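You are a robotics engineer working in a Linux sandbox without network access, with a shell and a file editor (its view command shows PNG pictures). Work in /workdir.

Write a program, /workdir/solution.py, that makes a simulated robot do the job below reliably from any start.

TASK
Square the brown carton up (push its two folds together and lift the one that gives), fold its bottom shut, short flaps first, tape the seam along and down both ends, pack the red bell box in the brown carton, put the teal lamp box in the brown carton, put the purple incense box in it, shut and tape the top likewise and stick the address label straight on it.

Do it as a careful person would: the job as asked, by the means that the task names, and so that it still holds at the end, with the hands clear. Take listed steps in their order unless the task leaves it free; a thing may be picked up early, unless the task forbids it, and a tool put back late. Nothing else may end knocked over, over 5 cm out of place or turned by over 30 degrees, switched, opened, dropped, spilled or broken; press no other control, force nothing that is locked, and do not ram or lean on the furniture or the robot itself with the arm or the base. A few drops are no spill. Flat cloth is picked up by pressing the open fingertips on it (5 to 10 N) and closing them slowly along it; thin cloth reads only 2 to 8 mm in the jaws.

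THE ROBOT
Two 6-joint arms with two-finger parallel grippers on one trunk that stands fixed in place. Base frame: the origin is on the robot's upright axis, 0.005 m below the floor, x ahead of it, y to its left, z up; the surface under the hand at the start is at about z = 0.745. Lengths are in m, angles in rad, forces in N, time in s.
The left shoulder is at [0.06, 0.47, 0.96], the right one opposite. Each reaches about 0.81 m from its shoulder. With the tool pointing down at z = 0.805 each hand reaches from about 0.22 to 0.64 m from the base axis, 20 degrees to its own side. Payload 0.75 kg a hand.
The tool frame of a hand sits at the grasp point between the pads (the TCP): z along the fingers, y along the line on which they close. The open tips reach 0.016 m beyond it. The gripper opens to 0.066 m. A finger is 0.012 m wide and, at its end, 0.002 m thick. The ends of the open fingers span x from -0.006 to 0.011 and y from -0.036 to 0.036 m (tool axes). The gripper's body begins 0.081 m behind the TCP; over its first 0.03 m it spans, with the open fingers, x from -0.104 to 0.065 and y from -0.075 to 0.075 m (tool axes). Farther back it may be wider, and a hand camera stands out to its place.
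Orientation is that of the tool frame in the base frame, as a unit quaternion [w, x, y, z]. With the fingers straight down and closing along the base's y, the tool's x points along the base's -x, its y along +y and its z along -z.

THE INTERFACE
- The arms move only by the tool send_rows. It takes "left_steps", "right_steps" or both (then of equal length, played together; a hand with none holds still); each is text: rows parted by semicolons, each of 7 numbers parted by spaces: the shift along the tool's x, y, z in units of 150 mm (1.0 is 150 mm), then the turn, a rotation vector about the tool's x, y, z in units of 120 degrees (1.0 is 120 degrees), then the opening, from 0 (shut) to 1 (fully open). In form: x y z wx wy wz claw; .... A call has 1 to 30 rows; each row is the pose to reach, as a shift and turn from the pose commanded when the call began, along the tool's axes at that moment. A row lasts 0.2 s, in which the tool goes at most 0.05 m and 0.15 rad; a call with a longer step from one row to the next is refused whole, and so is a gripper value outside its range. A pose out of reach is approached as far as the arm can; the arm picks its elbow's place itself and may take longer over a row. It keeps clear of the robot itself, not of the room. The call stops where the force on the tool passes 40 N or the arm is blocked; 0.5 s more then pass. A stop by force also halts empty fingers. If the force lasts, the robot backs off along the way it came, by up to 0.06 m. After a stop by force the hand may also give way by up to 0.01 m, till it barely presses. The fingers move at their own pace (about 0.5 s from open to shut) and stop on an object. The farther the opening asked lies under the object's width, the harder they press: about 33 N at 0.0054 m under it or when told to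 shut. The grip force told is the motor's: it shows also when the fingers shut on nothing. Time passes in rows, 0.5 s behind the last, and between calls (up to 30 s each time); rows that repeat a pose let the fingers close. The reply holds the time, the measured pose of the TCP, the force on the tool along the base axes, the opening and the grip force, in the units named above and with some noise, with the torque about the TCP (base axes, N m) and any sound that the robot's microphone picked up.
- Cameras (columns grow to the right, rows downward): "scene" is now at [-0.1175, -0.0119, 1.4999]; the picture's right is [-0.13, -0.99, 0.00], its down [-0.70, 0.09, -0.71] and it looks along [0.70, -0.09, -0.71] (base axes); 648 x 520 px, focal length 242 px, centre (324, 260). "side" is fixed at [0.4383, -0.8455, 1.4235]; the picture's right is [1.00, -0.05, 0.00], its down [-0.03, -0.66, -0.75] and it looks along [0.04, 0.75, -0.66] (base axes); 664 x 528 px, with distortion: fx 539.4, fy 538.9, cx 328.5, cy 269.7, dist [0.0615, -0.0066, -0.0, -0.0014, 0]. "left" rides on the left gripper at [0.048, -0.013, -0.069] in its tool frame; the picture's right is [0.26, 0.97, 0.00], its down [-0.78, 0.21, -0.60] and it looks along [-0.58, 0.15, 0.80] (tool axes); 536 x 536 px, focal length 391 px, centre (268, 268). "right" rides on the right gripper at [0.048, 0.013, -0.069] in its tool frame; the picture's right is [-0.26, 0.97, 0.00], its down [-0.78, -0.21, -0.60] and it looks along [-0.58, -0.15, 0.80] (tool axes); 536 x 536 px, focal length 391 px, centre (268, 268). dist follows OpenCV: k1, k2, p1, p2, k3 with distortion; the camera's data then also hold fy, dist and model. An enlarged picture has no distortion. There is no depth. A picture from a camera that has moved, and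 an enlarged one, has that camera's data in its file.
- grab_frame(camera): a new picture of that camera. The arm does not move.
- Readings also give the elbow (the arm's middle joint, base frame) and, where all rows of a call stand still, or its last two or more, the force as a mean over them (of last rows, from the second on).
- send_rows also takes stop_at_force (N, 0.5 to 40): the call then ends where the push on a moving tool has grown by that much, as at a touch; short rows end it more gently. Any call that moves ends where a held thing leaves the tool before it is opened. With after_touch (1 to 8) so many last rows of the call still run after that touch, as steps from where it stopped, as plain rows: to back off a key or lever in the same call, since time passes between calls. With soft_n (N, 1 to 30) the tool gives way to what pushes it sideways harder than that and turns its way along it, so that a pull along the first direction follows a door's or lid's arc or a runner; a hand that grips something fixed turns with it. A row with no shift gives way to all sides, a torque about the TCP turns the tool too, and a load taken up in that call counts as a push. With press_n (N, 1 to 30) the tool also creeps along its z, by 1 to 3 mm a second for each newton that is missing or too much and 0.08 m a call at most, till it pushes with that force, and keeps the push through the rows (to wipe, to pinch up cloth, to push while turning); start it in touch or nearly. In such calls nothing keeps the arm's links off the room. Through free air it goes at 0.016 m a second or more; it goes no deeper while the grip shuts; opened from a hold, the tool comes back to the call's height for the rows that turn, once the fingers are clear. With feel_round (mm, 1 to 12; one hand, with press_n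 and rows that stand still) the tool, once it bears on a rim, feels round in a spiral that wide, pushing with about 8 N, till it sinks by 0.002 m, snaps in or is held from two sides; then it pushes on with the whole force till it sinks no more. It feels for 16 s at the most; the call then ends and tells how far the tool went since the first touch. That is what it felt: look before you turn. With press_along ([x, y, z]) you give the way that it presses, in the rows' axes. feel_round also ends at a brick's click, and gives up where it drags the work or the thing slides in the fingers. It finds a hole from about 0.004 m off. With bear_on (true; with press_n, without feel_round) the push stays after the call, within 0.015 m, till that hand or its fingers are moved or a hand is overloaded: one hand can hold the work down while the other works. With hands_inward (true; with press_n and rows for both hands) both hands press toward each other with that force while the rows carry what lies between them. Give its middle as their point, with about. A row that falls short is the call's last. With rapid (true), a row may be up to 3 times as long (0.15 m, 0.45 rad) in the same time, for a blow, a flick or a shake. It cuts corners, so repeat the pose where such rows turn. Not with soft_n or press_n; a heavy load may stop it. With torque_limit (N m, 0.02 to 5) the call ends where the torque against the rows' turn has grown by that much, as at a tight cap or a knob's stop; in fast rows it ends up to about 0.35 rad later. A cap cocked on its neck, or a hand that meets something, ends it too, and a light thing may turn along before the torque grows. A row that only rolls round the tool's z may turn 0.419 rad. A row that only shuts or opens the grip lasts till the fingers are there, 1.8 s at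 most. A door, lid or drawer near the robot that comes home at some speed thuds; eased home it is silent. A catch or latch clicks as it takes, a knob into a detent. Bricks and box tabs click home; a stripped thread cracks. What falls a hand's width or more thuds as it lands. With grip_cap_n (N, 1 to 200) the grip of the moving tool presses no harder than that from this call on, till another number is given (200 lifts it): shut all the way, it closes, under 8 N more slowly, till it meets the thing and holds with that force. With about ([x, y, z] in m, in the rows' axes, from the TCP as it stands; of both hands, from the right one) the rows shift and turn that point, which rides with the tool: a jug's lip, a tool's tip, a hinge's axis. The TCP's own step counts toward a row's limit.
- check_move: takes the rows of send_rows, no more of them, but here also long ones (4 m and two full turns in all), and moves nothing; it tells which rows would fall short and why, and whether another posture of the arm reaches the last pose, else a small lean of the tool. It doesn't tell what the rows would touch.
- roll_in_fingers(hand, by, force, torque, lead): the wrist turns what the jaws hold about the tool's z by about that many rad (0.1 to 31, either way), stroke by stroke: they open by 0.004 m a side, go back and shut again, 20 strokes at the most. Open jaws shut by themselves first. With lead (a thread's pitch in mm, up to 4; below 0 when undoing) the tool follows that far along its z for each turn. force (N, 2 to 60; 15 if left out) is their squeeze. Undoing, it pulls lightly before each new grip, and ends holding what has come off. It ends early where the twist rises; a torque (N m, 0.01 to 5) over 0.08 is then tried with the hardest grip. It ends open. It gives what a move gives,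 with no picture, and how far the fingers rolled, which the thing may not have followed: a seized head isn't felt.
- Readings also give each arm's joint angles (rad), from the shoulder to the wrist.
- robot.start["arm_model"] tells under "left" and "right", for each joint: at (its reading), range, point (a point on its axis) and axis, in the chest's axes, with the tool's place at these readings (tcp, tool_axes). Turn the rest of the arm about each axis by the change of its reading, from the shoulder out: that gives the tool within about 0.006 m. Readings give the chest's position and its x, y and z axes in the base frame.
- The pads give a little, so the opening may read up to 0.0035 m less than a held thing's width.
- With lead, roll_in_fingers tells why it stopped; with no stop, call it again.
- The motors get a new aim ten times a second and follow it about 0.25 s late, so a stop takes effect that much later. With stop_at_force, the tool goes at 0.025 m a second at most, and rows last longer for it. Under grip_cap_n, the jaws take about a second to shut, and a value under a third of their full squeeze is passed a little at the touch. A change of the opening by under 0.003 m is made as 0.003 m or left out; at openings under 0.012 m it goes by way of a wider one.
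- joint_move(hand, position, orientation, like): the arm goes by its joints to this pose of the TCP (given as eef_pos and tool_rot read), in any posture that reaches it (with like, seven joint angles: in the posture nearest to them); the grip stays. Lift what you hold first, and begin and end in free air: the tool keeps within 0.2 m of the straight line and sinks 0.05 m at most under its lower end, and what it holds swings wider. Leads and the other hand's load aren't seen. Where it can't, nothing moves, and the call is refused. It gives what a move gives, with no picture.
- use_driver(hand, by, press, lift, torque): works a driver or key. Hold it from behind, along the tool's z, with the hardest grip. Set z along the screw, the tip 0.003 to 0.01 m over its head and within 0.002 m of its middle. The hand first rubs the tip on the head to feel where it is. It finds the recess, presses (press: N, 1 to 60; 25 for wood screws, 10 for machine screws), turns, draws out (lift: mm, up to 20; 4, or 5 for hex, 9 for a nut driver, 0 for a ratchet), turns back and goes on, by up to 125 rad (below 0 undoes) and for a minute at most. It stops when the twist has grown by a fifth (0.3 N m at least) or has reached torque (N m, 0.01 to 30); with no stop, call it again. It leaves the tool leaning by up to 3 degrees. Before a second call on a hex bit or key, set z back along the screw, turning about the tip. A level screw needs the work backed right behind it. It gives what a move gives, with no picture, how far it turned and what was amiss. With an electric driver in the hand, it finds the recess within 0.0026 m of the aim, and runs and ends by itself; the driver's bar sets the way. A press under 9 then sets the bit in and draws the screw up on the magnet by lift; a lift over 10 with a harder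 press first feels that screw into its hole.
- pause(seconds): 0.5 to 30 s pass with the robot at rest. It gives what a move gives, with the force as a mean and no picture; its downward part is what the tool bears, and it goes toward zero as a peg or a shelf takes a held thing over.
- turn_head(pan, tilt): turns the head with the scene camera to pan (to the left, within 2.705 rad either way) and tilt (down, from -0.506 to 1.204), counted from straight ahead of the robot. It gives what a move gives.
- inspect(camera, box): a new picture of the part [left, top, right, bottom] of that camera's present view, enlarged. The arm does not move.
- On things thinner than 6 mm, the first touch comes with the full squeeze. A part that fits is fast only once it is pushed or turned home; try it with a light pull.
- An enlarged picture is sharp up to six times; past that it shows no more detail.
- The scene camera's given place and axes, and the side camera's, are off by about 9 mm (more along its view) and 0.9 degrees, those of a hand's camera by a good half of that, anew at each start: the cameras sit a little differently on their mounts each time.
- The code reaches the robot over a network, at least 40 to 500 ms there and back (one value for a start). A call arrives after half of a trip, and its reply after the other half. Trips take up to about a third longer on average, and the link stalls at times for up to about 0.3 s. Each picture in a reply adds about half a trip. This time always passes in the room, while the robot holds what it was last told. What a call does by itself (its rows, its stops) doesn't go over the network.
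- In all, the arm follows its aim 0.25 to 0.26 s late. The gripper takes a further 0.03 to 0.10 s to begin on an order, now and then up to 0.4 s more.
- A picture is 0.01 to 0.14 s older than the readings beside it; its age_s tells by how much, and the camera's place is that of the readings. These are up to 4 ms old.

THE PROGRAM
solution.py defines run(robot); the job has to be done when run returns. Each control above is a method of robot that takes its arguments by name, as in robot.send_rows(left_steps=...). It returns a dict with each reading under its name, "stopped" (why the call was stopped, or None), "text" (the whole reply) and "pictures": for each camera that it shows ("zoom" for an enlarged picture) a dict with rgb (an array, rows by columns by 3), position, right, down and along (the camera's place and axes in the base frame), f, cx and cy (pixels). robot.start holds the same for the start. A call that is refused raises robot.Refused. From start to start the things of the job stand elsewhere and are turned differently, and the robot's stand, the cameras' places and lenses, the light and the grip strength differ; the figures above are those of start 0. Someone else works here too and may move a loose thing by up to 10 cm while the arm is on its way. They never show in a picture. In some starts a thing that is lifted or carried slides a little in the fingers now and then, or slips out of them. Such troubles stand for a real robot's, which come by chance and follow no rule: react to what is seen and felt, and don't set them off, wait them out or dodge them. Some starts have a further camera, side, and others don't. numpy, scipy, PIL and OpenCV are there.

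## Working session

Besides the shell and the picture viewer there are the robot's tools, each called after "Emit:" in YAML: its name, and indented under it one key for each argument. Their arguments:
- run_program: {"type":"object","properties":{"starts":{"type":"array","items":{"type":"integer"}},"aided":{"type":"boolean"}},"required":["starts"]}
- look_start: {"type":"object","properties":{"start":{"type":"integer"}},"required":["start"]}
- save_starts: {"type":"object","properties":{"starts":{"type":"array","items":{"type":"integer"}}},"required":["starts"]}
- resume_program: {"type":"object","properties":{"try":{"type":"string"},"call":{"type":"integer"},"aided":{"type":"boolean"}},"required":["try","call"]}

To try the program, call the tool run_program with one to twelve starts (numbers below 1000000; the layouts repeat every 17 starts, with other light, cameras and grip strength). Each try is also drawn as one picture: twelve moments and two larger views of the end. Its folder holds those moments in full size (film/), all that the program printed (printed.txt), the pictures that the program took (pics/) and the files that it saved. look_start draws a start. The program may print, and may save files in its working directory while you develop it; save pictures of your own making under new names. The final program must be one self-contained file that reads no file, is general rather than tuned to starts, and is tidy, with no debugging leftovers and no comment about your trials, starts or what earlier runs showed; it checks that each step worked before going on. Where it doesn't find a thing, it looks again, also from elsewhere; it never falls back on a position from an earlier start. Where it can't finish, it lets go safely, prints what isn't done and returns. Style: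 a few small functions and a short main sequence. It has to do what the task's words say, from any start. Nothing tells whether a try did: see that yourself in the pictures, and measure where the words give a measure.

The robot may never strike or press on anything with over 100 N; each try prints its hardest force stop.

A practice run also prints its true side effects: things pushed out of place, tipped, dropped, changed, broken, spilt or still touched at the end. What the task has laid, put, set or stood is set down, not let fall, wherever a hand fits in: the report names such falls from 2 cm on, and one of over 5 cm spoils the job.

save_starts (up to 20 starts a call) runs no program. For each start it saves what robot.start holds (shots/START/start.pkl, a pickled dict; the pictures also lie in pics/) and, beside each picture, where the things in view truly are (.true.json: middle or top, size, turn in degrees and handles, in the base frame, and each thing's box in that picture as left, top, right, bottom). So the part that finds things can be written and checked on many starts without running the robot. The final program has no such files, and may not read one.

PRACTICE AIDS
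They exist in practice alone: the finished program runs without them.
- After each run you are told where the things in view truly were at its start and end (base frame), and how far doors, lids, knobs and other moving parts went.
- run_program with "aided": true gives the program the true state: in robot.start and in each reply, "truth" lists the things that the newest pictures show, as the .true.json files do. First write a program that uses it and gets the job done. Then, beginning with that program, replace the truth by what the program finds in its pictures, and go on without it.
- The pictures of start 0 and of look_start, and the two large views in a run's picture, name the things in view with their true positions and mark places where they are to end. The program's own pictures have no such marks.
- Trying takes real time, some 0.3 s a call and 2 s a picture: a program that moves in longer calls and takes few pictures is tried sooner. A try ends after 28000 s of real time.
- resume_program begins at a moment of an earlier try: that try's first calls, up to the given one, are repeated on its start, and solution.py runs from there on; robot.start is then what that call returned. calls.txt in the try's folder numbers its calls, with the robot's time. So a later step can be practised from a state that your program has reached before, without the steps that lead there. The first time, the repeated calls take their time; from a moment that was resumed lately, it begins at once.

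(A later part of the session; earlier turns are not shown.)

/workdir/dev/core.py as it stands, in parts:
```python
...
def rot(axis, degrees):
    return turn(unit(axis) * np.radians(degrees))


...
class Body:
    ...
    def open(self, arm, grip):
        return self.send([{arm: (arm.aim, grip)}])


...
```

View /workdir/runs/054_start0/film.png

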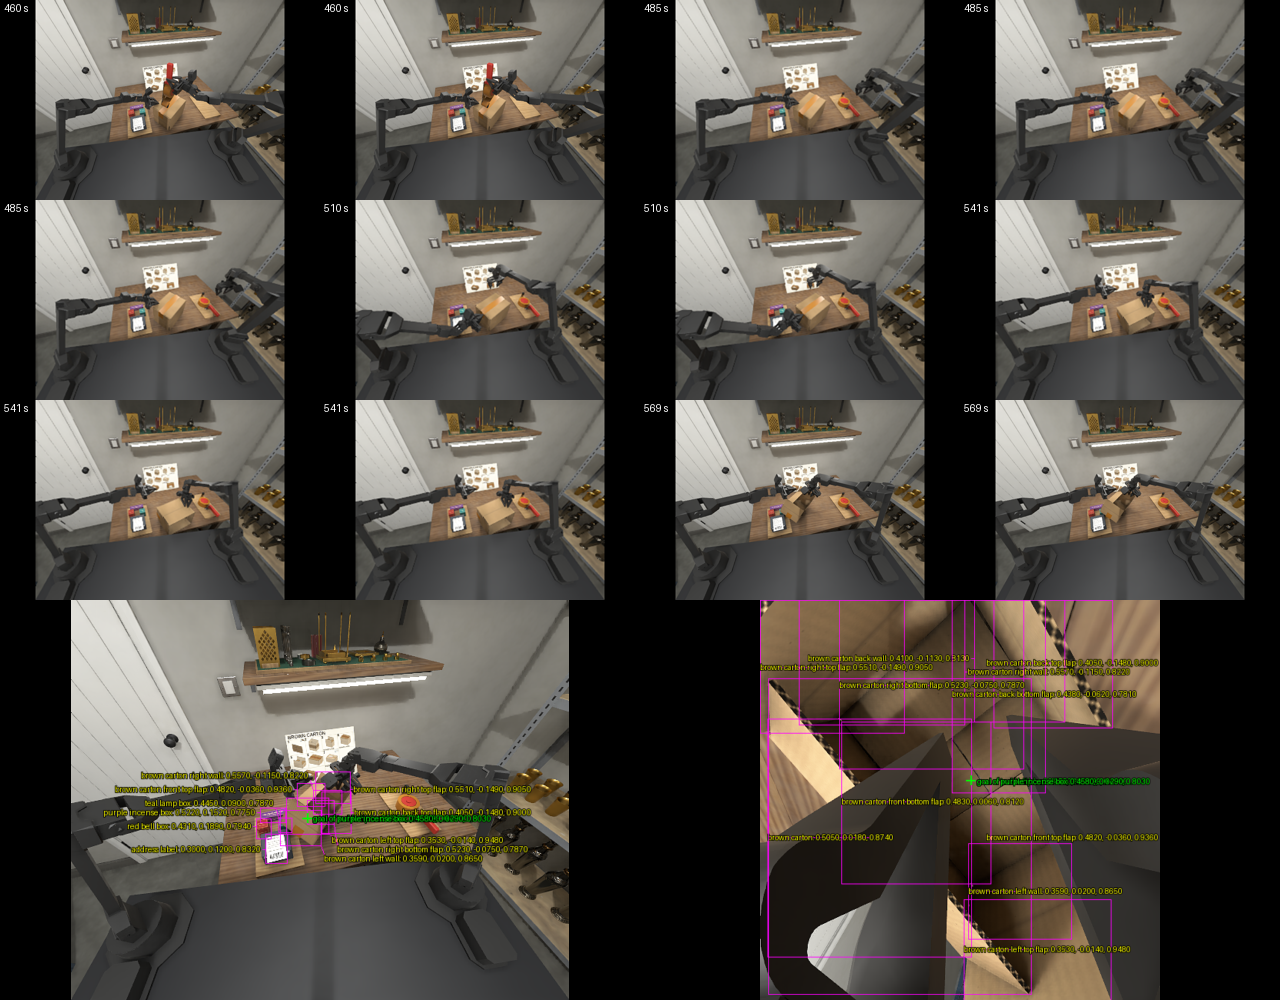

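```bash
cd /workdir; python3 - <<'E'
import sys,glob; sys.path.insert(0,'dev')
from dbg import *
for s in range(17):
    T={}
    for f in glob.glob(f'shots/{s}/pics/*.true.json'):
        d=json.load(open(f)); d=d if isinstance(d,list) else d.get('things',d)
        for t in d: T[t['name']]=t
    o=T['order board']; u=rot(Z,o['yaw'])@X; u=u*np.sign(-u[1]); v=np.cross(Z,u); c=np.array(o['centre'])
    rel=lambda n:(np.array([(T[n]['centre']-c)@u,(T[n]['centre']-c)@v])*1000).round().astype(int) if n in T else None
    w=c+0.11*u-0.09*v; w[2]=0.975
    print(s,c,o['yaw'],'L %.3f'%np.linalg.norm(w-[.06,.47,.96]),'feeder',rel('label feeder'),'red',rel('red bell box'),'teal',rel('teal lamp box'),'pur',rel('purple incense box'),'carton',rel('brown carton'),T['brown carton']['yaw'],'gb',rel('tape gun board'),'gun',rel('red tape gun'))
E
```

```text
0 [0.394 0.133 0.751] -82.0 L 0.527 feeder [ -1 -70] red [-50  44] teal [50 45] pur [  0 129] carton [265 -20] -82.0 gb None gun NoneTraceback (most recent call last):
  File "<stdin>", line 8, in <module>
KeyError: 'order board'
```

```bash
cd /workdir; cat > dev/layouts.py <<'E'
import glob,json,numpy as np
def truth(s):
    T={}
    for f in glob.glob(f'/workdir/shots/{s}/pics/*.true.json'):
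        d=json.load(open(f)); d=d if isinstance(d,list) else d.get('things',d)
        for t in d: T[t['name']]=t
    return T
E
python3 - <<'E'
import sys,glob; sys.path.insert(0,'dev')
from dbg import *
from layouts import *
for s in range(17):
    T=truth(s)
    o=T['label feeder']; u=rot(Z,o['yaw'])@X; u=u*np.sign(-u[1]); v=np.cross(Z,u); c=np.array(o['centre'])+0.07*v
    rel=lambda n:(np.array([(T[n]['centre']-c)@u,(T[n]['centre']-c)@v])*1000).round().astype(int) if n in T else None
    w=c+0.11*u-0.09*v; w[2]=0.975
    print(s,c.round(3),o['yaw'],'L %.3f'%np.linalg.norm(w-[.06,.47,.96]),'board',rel('order board'),'red',rel('red bell box'),'teal',rel('teal lamp box'),'pur',rel('purple incense box'),'carton',rel('brown carton'),T['brown carton']['yaw'],'gb',rel('tape gun board'),'gun',rel('red tape gun'))
E
```

```text
0 [0.394 0.134 0.794] -82.0 L 0.527 board [1 0] red [-50  44] teal [50 44] pur [  1 129] carton [265 -20] -82.0 gb None gun None
1 [0.474 0.183 0.794] -94.0 L 0.503 board None red [-50  44] teal [50 44] pur [  0 129] carton [285 -38] -95.0 gb None gun None
2 [0.469 0.146 0.794] -81.0 L 0.560 board [ 0 -1] red [-51  43] teal [50 45] pur [ -1 129] carton [275 -21] -85.0 gb None gun None
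3 [0.48  0.181 0.799] -94.0 L 0.508 board None red [-50  44] teal [50 45] pur [  0 129] carton [267 -21] -83.0 gb None gun None
4 [0.444 0.156 0.787] -87.0 L 0.523 board [ 0 -2] red [-50  44] teal [50 44] pur [ -1 128] carton [287 -36] -80.0 gb None gun None
5 [0.402 0.171 0.799] -86.0 L 0.490 board None red [-49  45] teal [51 44] pur [  2 129] carton [248 -12] -79.0 gb None gun None
6 [0.506 0.129 0.787] -97.0 L 0.558 board [ 0 -1] red [-51  44] teal [48 45] pur [ -1 129] carton [240 -42] -94.0 gb None gun NoneTraceback (most recent call last):
  File "<stdin>", line 6, in <module>
KeyError: 'label feeder'
```

```bash
cd /workdir; python3 - <<'E'
import sys,glob; sys.path.insert(0,'dev')
from dbg import *
from layouts import *
for s in range(7,17):
    T=truth(s)
    o=T.get('red bell box') or T['teal lamp box']; u=rot(Z,o['yaw'])@X; u=u*np.sign(-u[1]); v=np.cross(Z,u); c=np.array(o['centre'])-0.044*v+(0.05 if 'red' in o['name'] else -0.05)*u
    rel=lambda n:(np.array([(T[n]['centre']-c)@u,(T[n]['centre']-c)@v])*1000).round().astype(int) if n in T else None
    w=c+0.11*u-0.09*v; w[2]=0.975
    print(s,c.round(3),o['yaw'],'L %.3f'%np.linalg.norm(w-[.06,.47,.96]),'board',rel('order board'),'lab',rel('address label'),'teal',rel('teal lamp box'),'pur',rel('purple incense box'),'carton',rel('brown carton'),T['brown carton']['yaw'],'gb',rel('tape gun board'),'gun',rel('red tape gun'))
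E
```

```text
7 [0.424 0.182 0.794] -81.0 L 0.505 board None lab [  1 -96] teal [50 44] pur [  0 129] carton [246 -67] -80.0 gb None gun None
8 [0.448 0.127 0.786] -86.0 L 0.552 board None lab [ -1 -97] teal [50 43] pur [  0 129] carton [264 -23] -86.0 gb None gun [689 -42]
9 [0.548 0.148 0.788] -102.0 L 0.557 board [-1 -1] lab [ -1 -96] teal [50 44] pur [  0 129] carton [270 -74] -97.0 gb None gun None
10 [0.44  0.129 0.794] -88.0 L 0.541 board [-1 -2] lab [ -1 -97] teal [50 44] pur [  1 128] carton [278 -54] -69.0 gb None gun None
11 [0.495 0.116 0.797] -104.0 L 0.544 board None lab [  0 -96] teal [50 44] pur [  0 129] carton [251 -20] -114.0 gb [672  19] gun [669  -3]
12 [0.463 0.081 0.781] -99.0 L 0.567 board [ 0 -2] lab [ -1 -97] teal [50 43] pur [  0 128] carton [307 -30] -91.0 gb None gun None
13 [0.414 0.086 0.78 ] -89.0 L 0.562 board [ 0 -1] lab [  0 -96] teal [50 44] pur [  0 129] carton [266  -3] -91.0 gb None gun None
14 [0.528 0.133 0.789] -102.0 L 0.556 board [ 0 -2] lab [ -1 -97] teal [49 43] pur [  1 128] carton [265 -23] -102.0 gb None gun None
15 [0.482 0.101 0.781] -88.0 L 0.587 board None lab [  0 -96] teal [50 45] pur [  0 129] carton [265 -20] -88.0 gb None gun None
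16 [0.415 0.075 0.789] -95.0 L 0.559 board None lab [  1 -95] teal [50 46] pur [ -1 130] carton [271 -58] -94.0 gb None gun [727   6]
```

```bash
cd /workdir
cp dev/core.py dev/core_v1.py; head -30 dev/kin.py | cut -c1-200; grep -n "def handpts" -A12 dev/kin.py; python3 -c "
import numpy,scipy,cv2,sys; print(numpy.__version__,scipy.__version__,cv2.__version__,sys.version)"; for r in 032 035 037 039 046 051; do echo "== $r"; tail -n +4 runs/${r}_start0/solution.py; done
```

```text
import numpy as np
from lib import *
SH={'left':np.array([0.06,0.47,0.96]),'right':np.array([0.06,-0.47,0.96])}
L1=np.hypot(0.3,0.06); A1=np.arctan2(0.06,0.3); L2=0.3; L3=0.1997
LO=np.array([-3.054,-1.815,0.035,-3.054,-1.8326,-3.054]); HI=np.array([3.054,1.2217,3.1067,3.054,2.199,3.054])
SG={'right':np.ones(6),'left':np.array([-1,1,1,-1,1,-1.])}
T0=np.array([[0,0,1],[0,1,0],[-1,0,0.]])
def Rx(a): c,s=np.cos(a),np.sin(a); return np.array([[1,0,0],[0,c,-s],[0,s,c]])
def Ry(a): c,s=np.cos(a),np.sin(a); return np.array([[c,0,s],[0,1,0],[-s,0,c]])
def Rz_(a): c,s=np.cos(a),np.sin(a); return np.array([[c,-s,0],[s,c,0],[0,0,1]])
def fk(h,q,jac=False):
    q=np.asarray(q)*SG[h]
    R0=Rz_(q[0]); R1=R0@Ry(q[1]); E=SH[h]+R1@[0.06,0,0.3]
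    R2=R1@Ry(q[2]-np.pi/2); W=E+R2@[L2,0,0]; R3=R2@Rx(q[3]); R4=R3@Ry(q[4]); R5=R4@Rx(q[5])
    p=W+R5@[L3,0,0]
    if not jac: return p,R5@T0
    ax=[Z,R0[:,1],R0[:,1],R2[:,0],R3[:,1],R4[:,0]]; pt=[SH[h],SH[h],E,W,W,W]
    J=np.array([np.r_[np.cross(a,p-o),a] for a,o in zip(ax,pt)]).T*SG[h]
    return p,R5@T0,J,E,W
def ik(h,p,R,near=None):
    W=p-L3*R[:,2]-SH[h]; q0=np.arctan2(W[1],W[0]); r=np.hypot(W[0],W[1]); d=np.hypot(r,W[2])
    if d>L1+L2: return None
    a=np.arccos((L1**2+d*d-L2**2)/(2*L1*d)); e=np.arccos((L1**2+L2**2-d*d)/(2*L1*L2))
    q1=np.arctan2(r,W[2])-a-A1; q2=np.pi-e+A1
    M=(Rz_(q0)@Ry(q1+q2-np.pi/2)).T@R@T0.T
    q4=np.arccos(np.clip(M[0,0],-1,1)); q3=np.arctan2(M[1,0],-M[2,0]); q5=np.arctan2(M[0,1],M[0,2])
    wrap=lambda x:(x+np.pi)%(2*np.pi)-np.pi
    S=[np.array([q0,q1,q2,q3,q4,q5])*SG[h],np.array([q0,q1,q2,wrap(q3+np.pi),-q4,wrap(q5+np.pi)])*SG[h]]
    if near is None: return min(S,key=lambda s:abs(s[3]))
    return min(S,key=lambda s:np.abs(s-near).sum())
37:def handpts(h,g):
38-    s=1 if h=='right' else -1
39-    parts={'bar':np.vstack([boxpts([-.02,-.075,-.10],[.025,.075,-.075]),boxpts([-.03,-.03,-.10],[.033,.03,-.09])]),
40-     'cam':boxpts([.046,s*.016-.011,-.09],[.066,s*.016+.011,-.069]),
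41-     'd405':np.array([[x,y,z] for x,z in [(-.03,-.1),(-.05,-.11),(-.07,-.095),(-.088,-.082),(-.097,-.092),(-.104,-.104),(-.085,-.118),(-.066,-.128),(-.04,-.125)] for y in (-.025,-.008,.008,.025)]),
42-     'wrist':boxpts([-.03,-.028,-.23],[.03,.028,-.10],0.015)}
43-    f=[]
44-    for t in np.linspace(0,1,7):
45-        for x in (-.003-.019*t,.009+.021*t):
46-            for y in (.006*t,.002+.024*t):
47-                f+=[[x,k*(y+.033*g),.016-.058*t] for k in (1,-1)]
48-    f+=[[x,k*(.026+.033*g),z] for x in (-.02,.025) for k in (1,-1) for z in (-.055,-.07)]
49-    parts['fing']=np.array(f)
2.3.5 1.16.1 4.12.0 3.13.15 (main, Aug  5 2026, 12:25:43) [GCC 15.3.0]
== 032
    b=Dev(robot,('031_start0',73)); l,r=b.left,b.right
    V=np.array([0.38,-0.13,0.93])
    u=rot(Z,-87.5)@X; v=np.cross(Z,u)
    H={l:np.array([0.376,-0.002,0.928]),r:np.array([0.388,-0.245,0.928])}; n={l:u,r:-u}
    def way(arm,a,rad,pitch,off=0.004):
        c,s=np.cos(np.radians(a)),np.sin(np.radians(a)); m=n[arm]; side=np.cross(Z,m)
        return tips(H[arm]+rad*(c*Z+s*m)+off*(s*Z-c*m),rot(side,pitch)@frame(m,side),1)
    def both(*k,**kk): b.move(left=[way(l,*x) for x in k],right=[way(r,*x) for x in k],**kk)
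    b.open(l,0.4); b.go(l,(l.goal[0]+0.06*Z-0.02*u,l.goal[1]),step=0.01)
    both((0,0.13,40,0.03),(0,0.068,40,0.02)); b.rep('ready',V)
    for k in ((10,.068,40),(20,.068,45),(45,.066,50),(70,.062,55),(92,.055,60)):
        both(k,step=0.006); b.rep(f'{k}',V if k[0] in(45,92) else None)
    both((70,.062,55),(45,.066,50),(10,0.08,45),step=0.008); b.rep('free',V)
    b.call('pause',seconds=10); b.tr('wait'); b.save()
== 035
    b=Dev(robot,('033_start0',94)); l,r=b.left,b.right
    V=np.array([0.38,-0.13,0.93])
    u=rot(Z,-83.3)@X; v=np.cross(Z,u); C=np.array([0.370,-0.131,0.928])
    P=lambda a,c,h: C+a*u+c*v+h*Z
    RL=rot(v,48)@frame(u,v); RS=rot(u,20)@frame(-Z,-u)
    b.move(left=[tips(P(-.08,-.04,.06),RL,0),tips(P(-.078,-.04,-.008),RL,0)],right=[(r.goal[0]+0.06*Z,r.goal[1]),tips(P(.085,.035,.09),RS,0.8,finger=1)],step=0.012)
    b.go(r,tips(P(.085,.035,0),RS,0.8,finger=1),tips(P(.085,.035,-.035),RS,0.8,finger=1),step=0.008); b.rep('in',V)
    for g,t in ((0.36,0.5),(0.36,10),(0.36,30),(0.2,10)):
        b.go(r,*[tips(P(.1245,.035,-.035),RS,x,finger=-1) for x in np.linspace(0.6,g,4)],step=0.004); b.rep('shut')
        b.call('pause',seconds=t)
        b.go(r,tips(P(.09,.035,-.035),RS,0.7,finger=1),tips(P(.09,.035,.04),RS,0.7,finger=1),step=0.008); b.tr('free')
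    b.rep('end',V)
== 037
    b=Dev(robot,('035_start0',109)); l,r=b.left,b.right
    V=np.array([0.38,-0.13,0.93])
    def pose():
        t=b.truth['brown carton inside']; u=rot(Z,t['yaw'])@X; return np.r_[t['top'][:2],0.932],u,np.cross(Z,u)
    for arm,s in ((r,1),(l,-1)):
        C,u,v=pose(); e,m=s*u,s*v
        R=rot(np.cross(Z,-e),15)@frame(-e,np.cross(Z,-e)); H=C+0.0867*m
        def way(a,d,g):
            Q=rot(np.cross(m,Z),a); return tips(H+d*e+Q@(0.062*Z),Q@R,g)
        A=[raised(way(0,0.17,0.5),0.1),way(0,0.15,0.5),way(0,0.09,0.5)]; B=[way(a,0.09,0) for a in range(10,81,10)]
        b.go(arm,(arm.goal[0]+0.08*Z+0.1*e,arm.goal[1])); b.begin(arm,A+B); log(arm.q)
        b.go(arm,*A,step=0.015); b.open(arm,0); b.rep('pinch',arms=arm.name[0])
        b.go(arm,*B,step=0.006); b.rep('roll',V,arms=arm.name[0])
        b.call('pause',seconds=8)
        b.open(arm,0.15); b.go(arm,way(70,0.09,0.15),way(60,0.15,0.15),step=0.01); b.rep('free',V,arms=arm.name[0])
== 039
    b=Dev(robot,('037_start0',118)); l,r=b.left,b.right
    V=np.array([0.38,-0.15,0.95])
    b.go(r,(r.goal[0]-0.1*Y+0.05*Z,r.goal[1]))
    def way(az,C,a,d,g,up=0):
        u=rot(Z,az)@X; v=np.cross(Z,u); Q=rot(-u,a)
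        return tips(C-0.0867*v-d*u+Q@(0.062*Z)+up*Z,Q@aimed(u,15),g)
    C0=np.array([0.369,-0.132,0.932]); C=np.array([0.39,-0.155,0.932])
    C0=np.array([0.366,-0.131,0.932])
    A=[raised(way(-86,C0,0,0.17,0.5),0.1),way(-86,C0,0,0.15,0.5),way(-86,C0,0,0.09,0.5)]
    B=[way(-86,C0,a,0.09,0) for a in range(10,81,10)]+[way(-86+41*k,C0+k*(C-C0),75,0.09,0) for k in np.linspace(0,1,6)]
    b.go(l,(l.goal[0]+0.08*Z+0.1*Y,l.goal[1])); b.begin(l,A+B); b.go(l,*A,step=0.015); b.open(l,0); b.go(l,*B,step=0.006)
    b.go(l,way(-45,C,60,0.09,0),way(-45,C,46,0.09,0),step=0.008); b.open(l,0.4); b.go(l,way(-45,C,46,0.16,0.4)); b.rep('free')
    u=rot(Z,-45)@X; v=np.cross(Z,u)
    R=aimed(u,24)
    A=[tips(C-0.16*u+0.1*Z,R,1),tips(C-0.065*u+0.08*Z,R,1),tips(C-0.065*u+0.004*Z,R,1,-8*Z)]
    b.begin(l,A); b.go(l,*A,step=0.01); b.rep('held',V)
    a=rot(Z,8)@X; h=np.array([0.364,-0.585,0.786])
    R=aimed(a,75); p=h+0.03*a-0.008*Z
    A=[tips(p+0.2*Z,R,0.8),tips(p,R,0.8)]
    R2=frame(rot(u,-15)@v,u); B=[tips(p+0.3*Z,R,0),tips(C+0.25*u+0.25*Z,R2,0)]
    for w in A+B: log(r.angles(*w[:2],np.zeros(6)),r.reach(*w[:2]))
    b.jump(r,*A[0][:2]); b.go(r,*A,step=0.015); b.open(r,0); b.rep('grip'); b.gun()
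    b.go(r,tips(p+0.06*Z,R,0),step=0.006); b.rep('lift'); b.gun()
    b.go(r,B[0],step=0.012); b.rep('lift'); b.gun(); b.view(V,0.4,'side'); b.save()
== 046
    b=Dev(robot,('039_start0',130)); l,r=b.left,b.right
    C=np.array([0.3935,-0.1555,0.934]); u=rot(Z,-45)@X; v=np.cross(Z,u)
    a=rot(Z,8)@X; h=np.array([0.364,-0.585,0.786])
    R=aimed(-a,90); p=h+0.035*a-0.012*Z
    A=[tips(p+0.2*Z,R,0.8),tips(p,R,0.8)]
    b.begin(r,A); b.go(r,*A,step=0.015); b.open(r,0); b.rep('grip'); b.gun(); b.call('grab_frame',camera='right')
    r.weight=4
    b.go(r,tips(p+0.06*Z,R,0),step=0.006)
    b.go(r,tips(p+0.3*Z,R,0),step=0.012); b.rep('lift'); b.gun()
    w=tips(C+0.25*u+0.25*Z,aimed(v,-10),0)
    q0=r.angles(*r.goal,r.q); q1=r.angles(*w[:2],np.zeros(6)); log(q0,q1)
    b.jump(r,*w[:2]); b.rep('up'); b.gun()
    V=C+0.2*u+0.1*Z
    b.call('send_rows',right_steps='0 0 0 0 0 0 0;'*9+'0 0 0 0 0 0 0',grip_cap_n=8); b.rep('loose'); b.gun()
    b.call('send_rows',right_steps='0 0 0 0 0 0 0;'*4+'0 0 0 0 0 0 0',grip_cap_n=200); b.rep('tight'); b.gun()
    b.view(V,0.25,'side'); b.view(V,0.25);  b.call('grab_frame',camera='right'); b.save()
== 051
    b=Dev(robot,('050_start0',197)); l,r=b.left,b.right
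    C=np.array([0.3935,-0.1555,0.861]); u=rot(Z,-45)@X; v=np.cross(Z,u)
    a=rot(Z,8)@X; h=np.array([0.364,-0.585,0.786])
    R=aimed(-a,90); p=h+0.035*a-0.012*Z
    swing(b,r,tips(p+0.3*Z,R,0)); b.go(r,tips(p+0.08*Z,R,0),step=0.015); b.gun(); b.go(r,tips(p,R,0),step=0.006); b.gun()
    r.weight=0; b.open(r,0.8); b.gun(); b.go(r,tips(p+0.2*Z,R,1)); b.gun()
    T=C+0.073*Z; RL=aimed(rot(Z,-75)@X,30)
    b.go(l,raised(l.goal,0.03),tips(T+0.03*Z,RL,0),tips(T+0.004*Z,RL,0,-5*Z),step=0.01)
    A=[tips(T+rot(Z,f)@(0.1*u+d*v)+z*Z,rot(Z,f)@aimed(v,78),0) for f,d,z in ((0,.12,.04),(0,.12,-.02),(0,.1,-.02),(-10,.1,-.02),(-20,.1,-.02),(-27,.1,-.02),(-27,.12,-.02),(-27,.12,.04))]
    b.open(r,0); enter(b,r,A); b.go(r,*A,step=0.01); b.go(l,raised(l.goal,0.08)); b.rep('yawed')
    if hasattr(robot,'send_rows'): C,u,v=b.box(); C[2]=0.861
    else: u=rot(Z,-70)@X
    RL=aimed(u,25); E=C+0.1233*u; F=C-0.1233*u
    A=[tips(F-0.04*u+0.14*Z,RL,0),tips(F-0.02*u,RL,0)]
    enter(b,l,A); b.go(l,*A)
    def RR(phi): return rot(u,phi)@aimed(-u,31*np.cos(np.radians(phi))-3)
    ways=[[tips(E+0.04*u+0.14*Z,RR(180*s),1),tips(E+0.02*u,RR(180*s),1)]+[tips(E+0.08*Z,RR(f*s),1,-14*u) for f in range(180,-1,-10)] for s in (1,-1)]
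    log([r.posture(w) for w in ways])
    B=min(ways,key=lambda w:r.posture(w)[0]); enter(b,r,B); b.go(r,*B[:2]); b.rep('near',C,cam='side')
    b.move(left=[tips(F,RL,0),tips(F,RL,0,14*u)],right=[tips(E,B[0][1],1),tips(E,B[0][1],1,-14*u)],step=0.005); b.rep('clamp',C,cam='side')
    L=tips(F+0.08*Z,RL,0,14*u)
    b.move(left=[L],right=[B[2]],step=0.008); b.rep('lift',C,cam='side')
    for k in (3,9,15):
        b.go(r,*B[k:k+6]); b.rep('roll',C,cam='side')
    b.move(left=[tips(F-0.0435*Z,RL,0,14*u)],right=[tips(E-0.0435*Z,RR(0),1,-14*u)],step=0.008); b.rep('down',C,cam='side')
    b.move(left=[tips(F-0.0435*Z,RL,0),tips(F-0.0435*Z-0.02*u,RL,0)],right=[tips(E-0.0435*Z,RR(0),1),tips(E-0.0435*Z+0.02*u,RR(0),1)],step=0.008); b.rep('free',C,cam='side')
```

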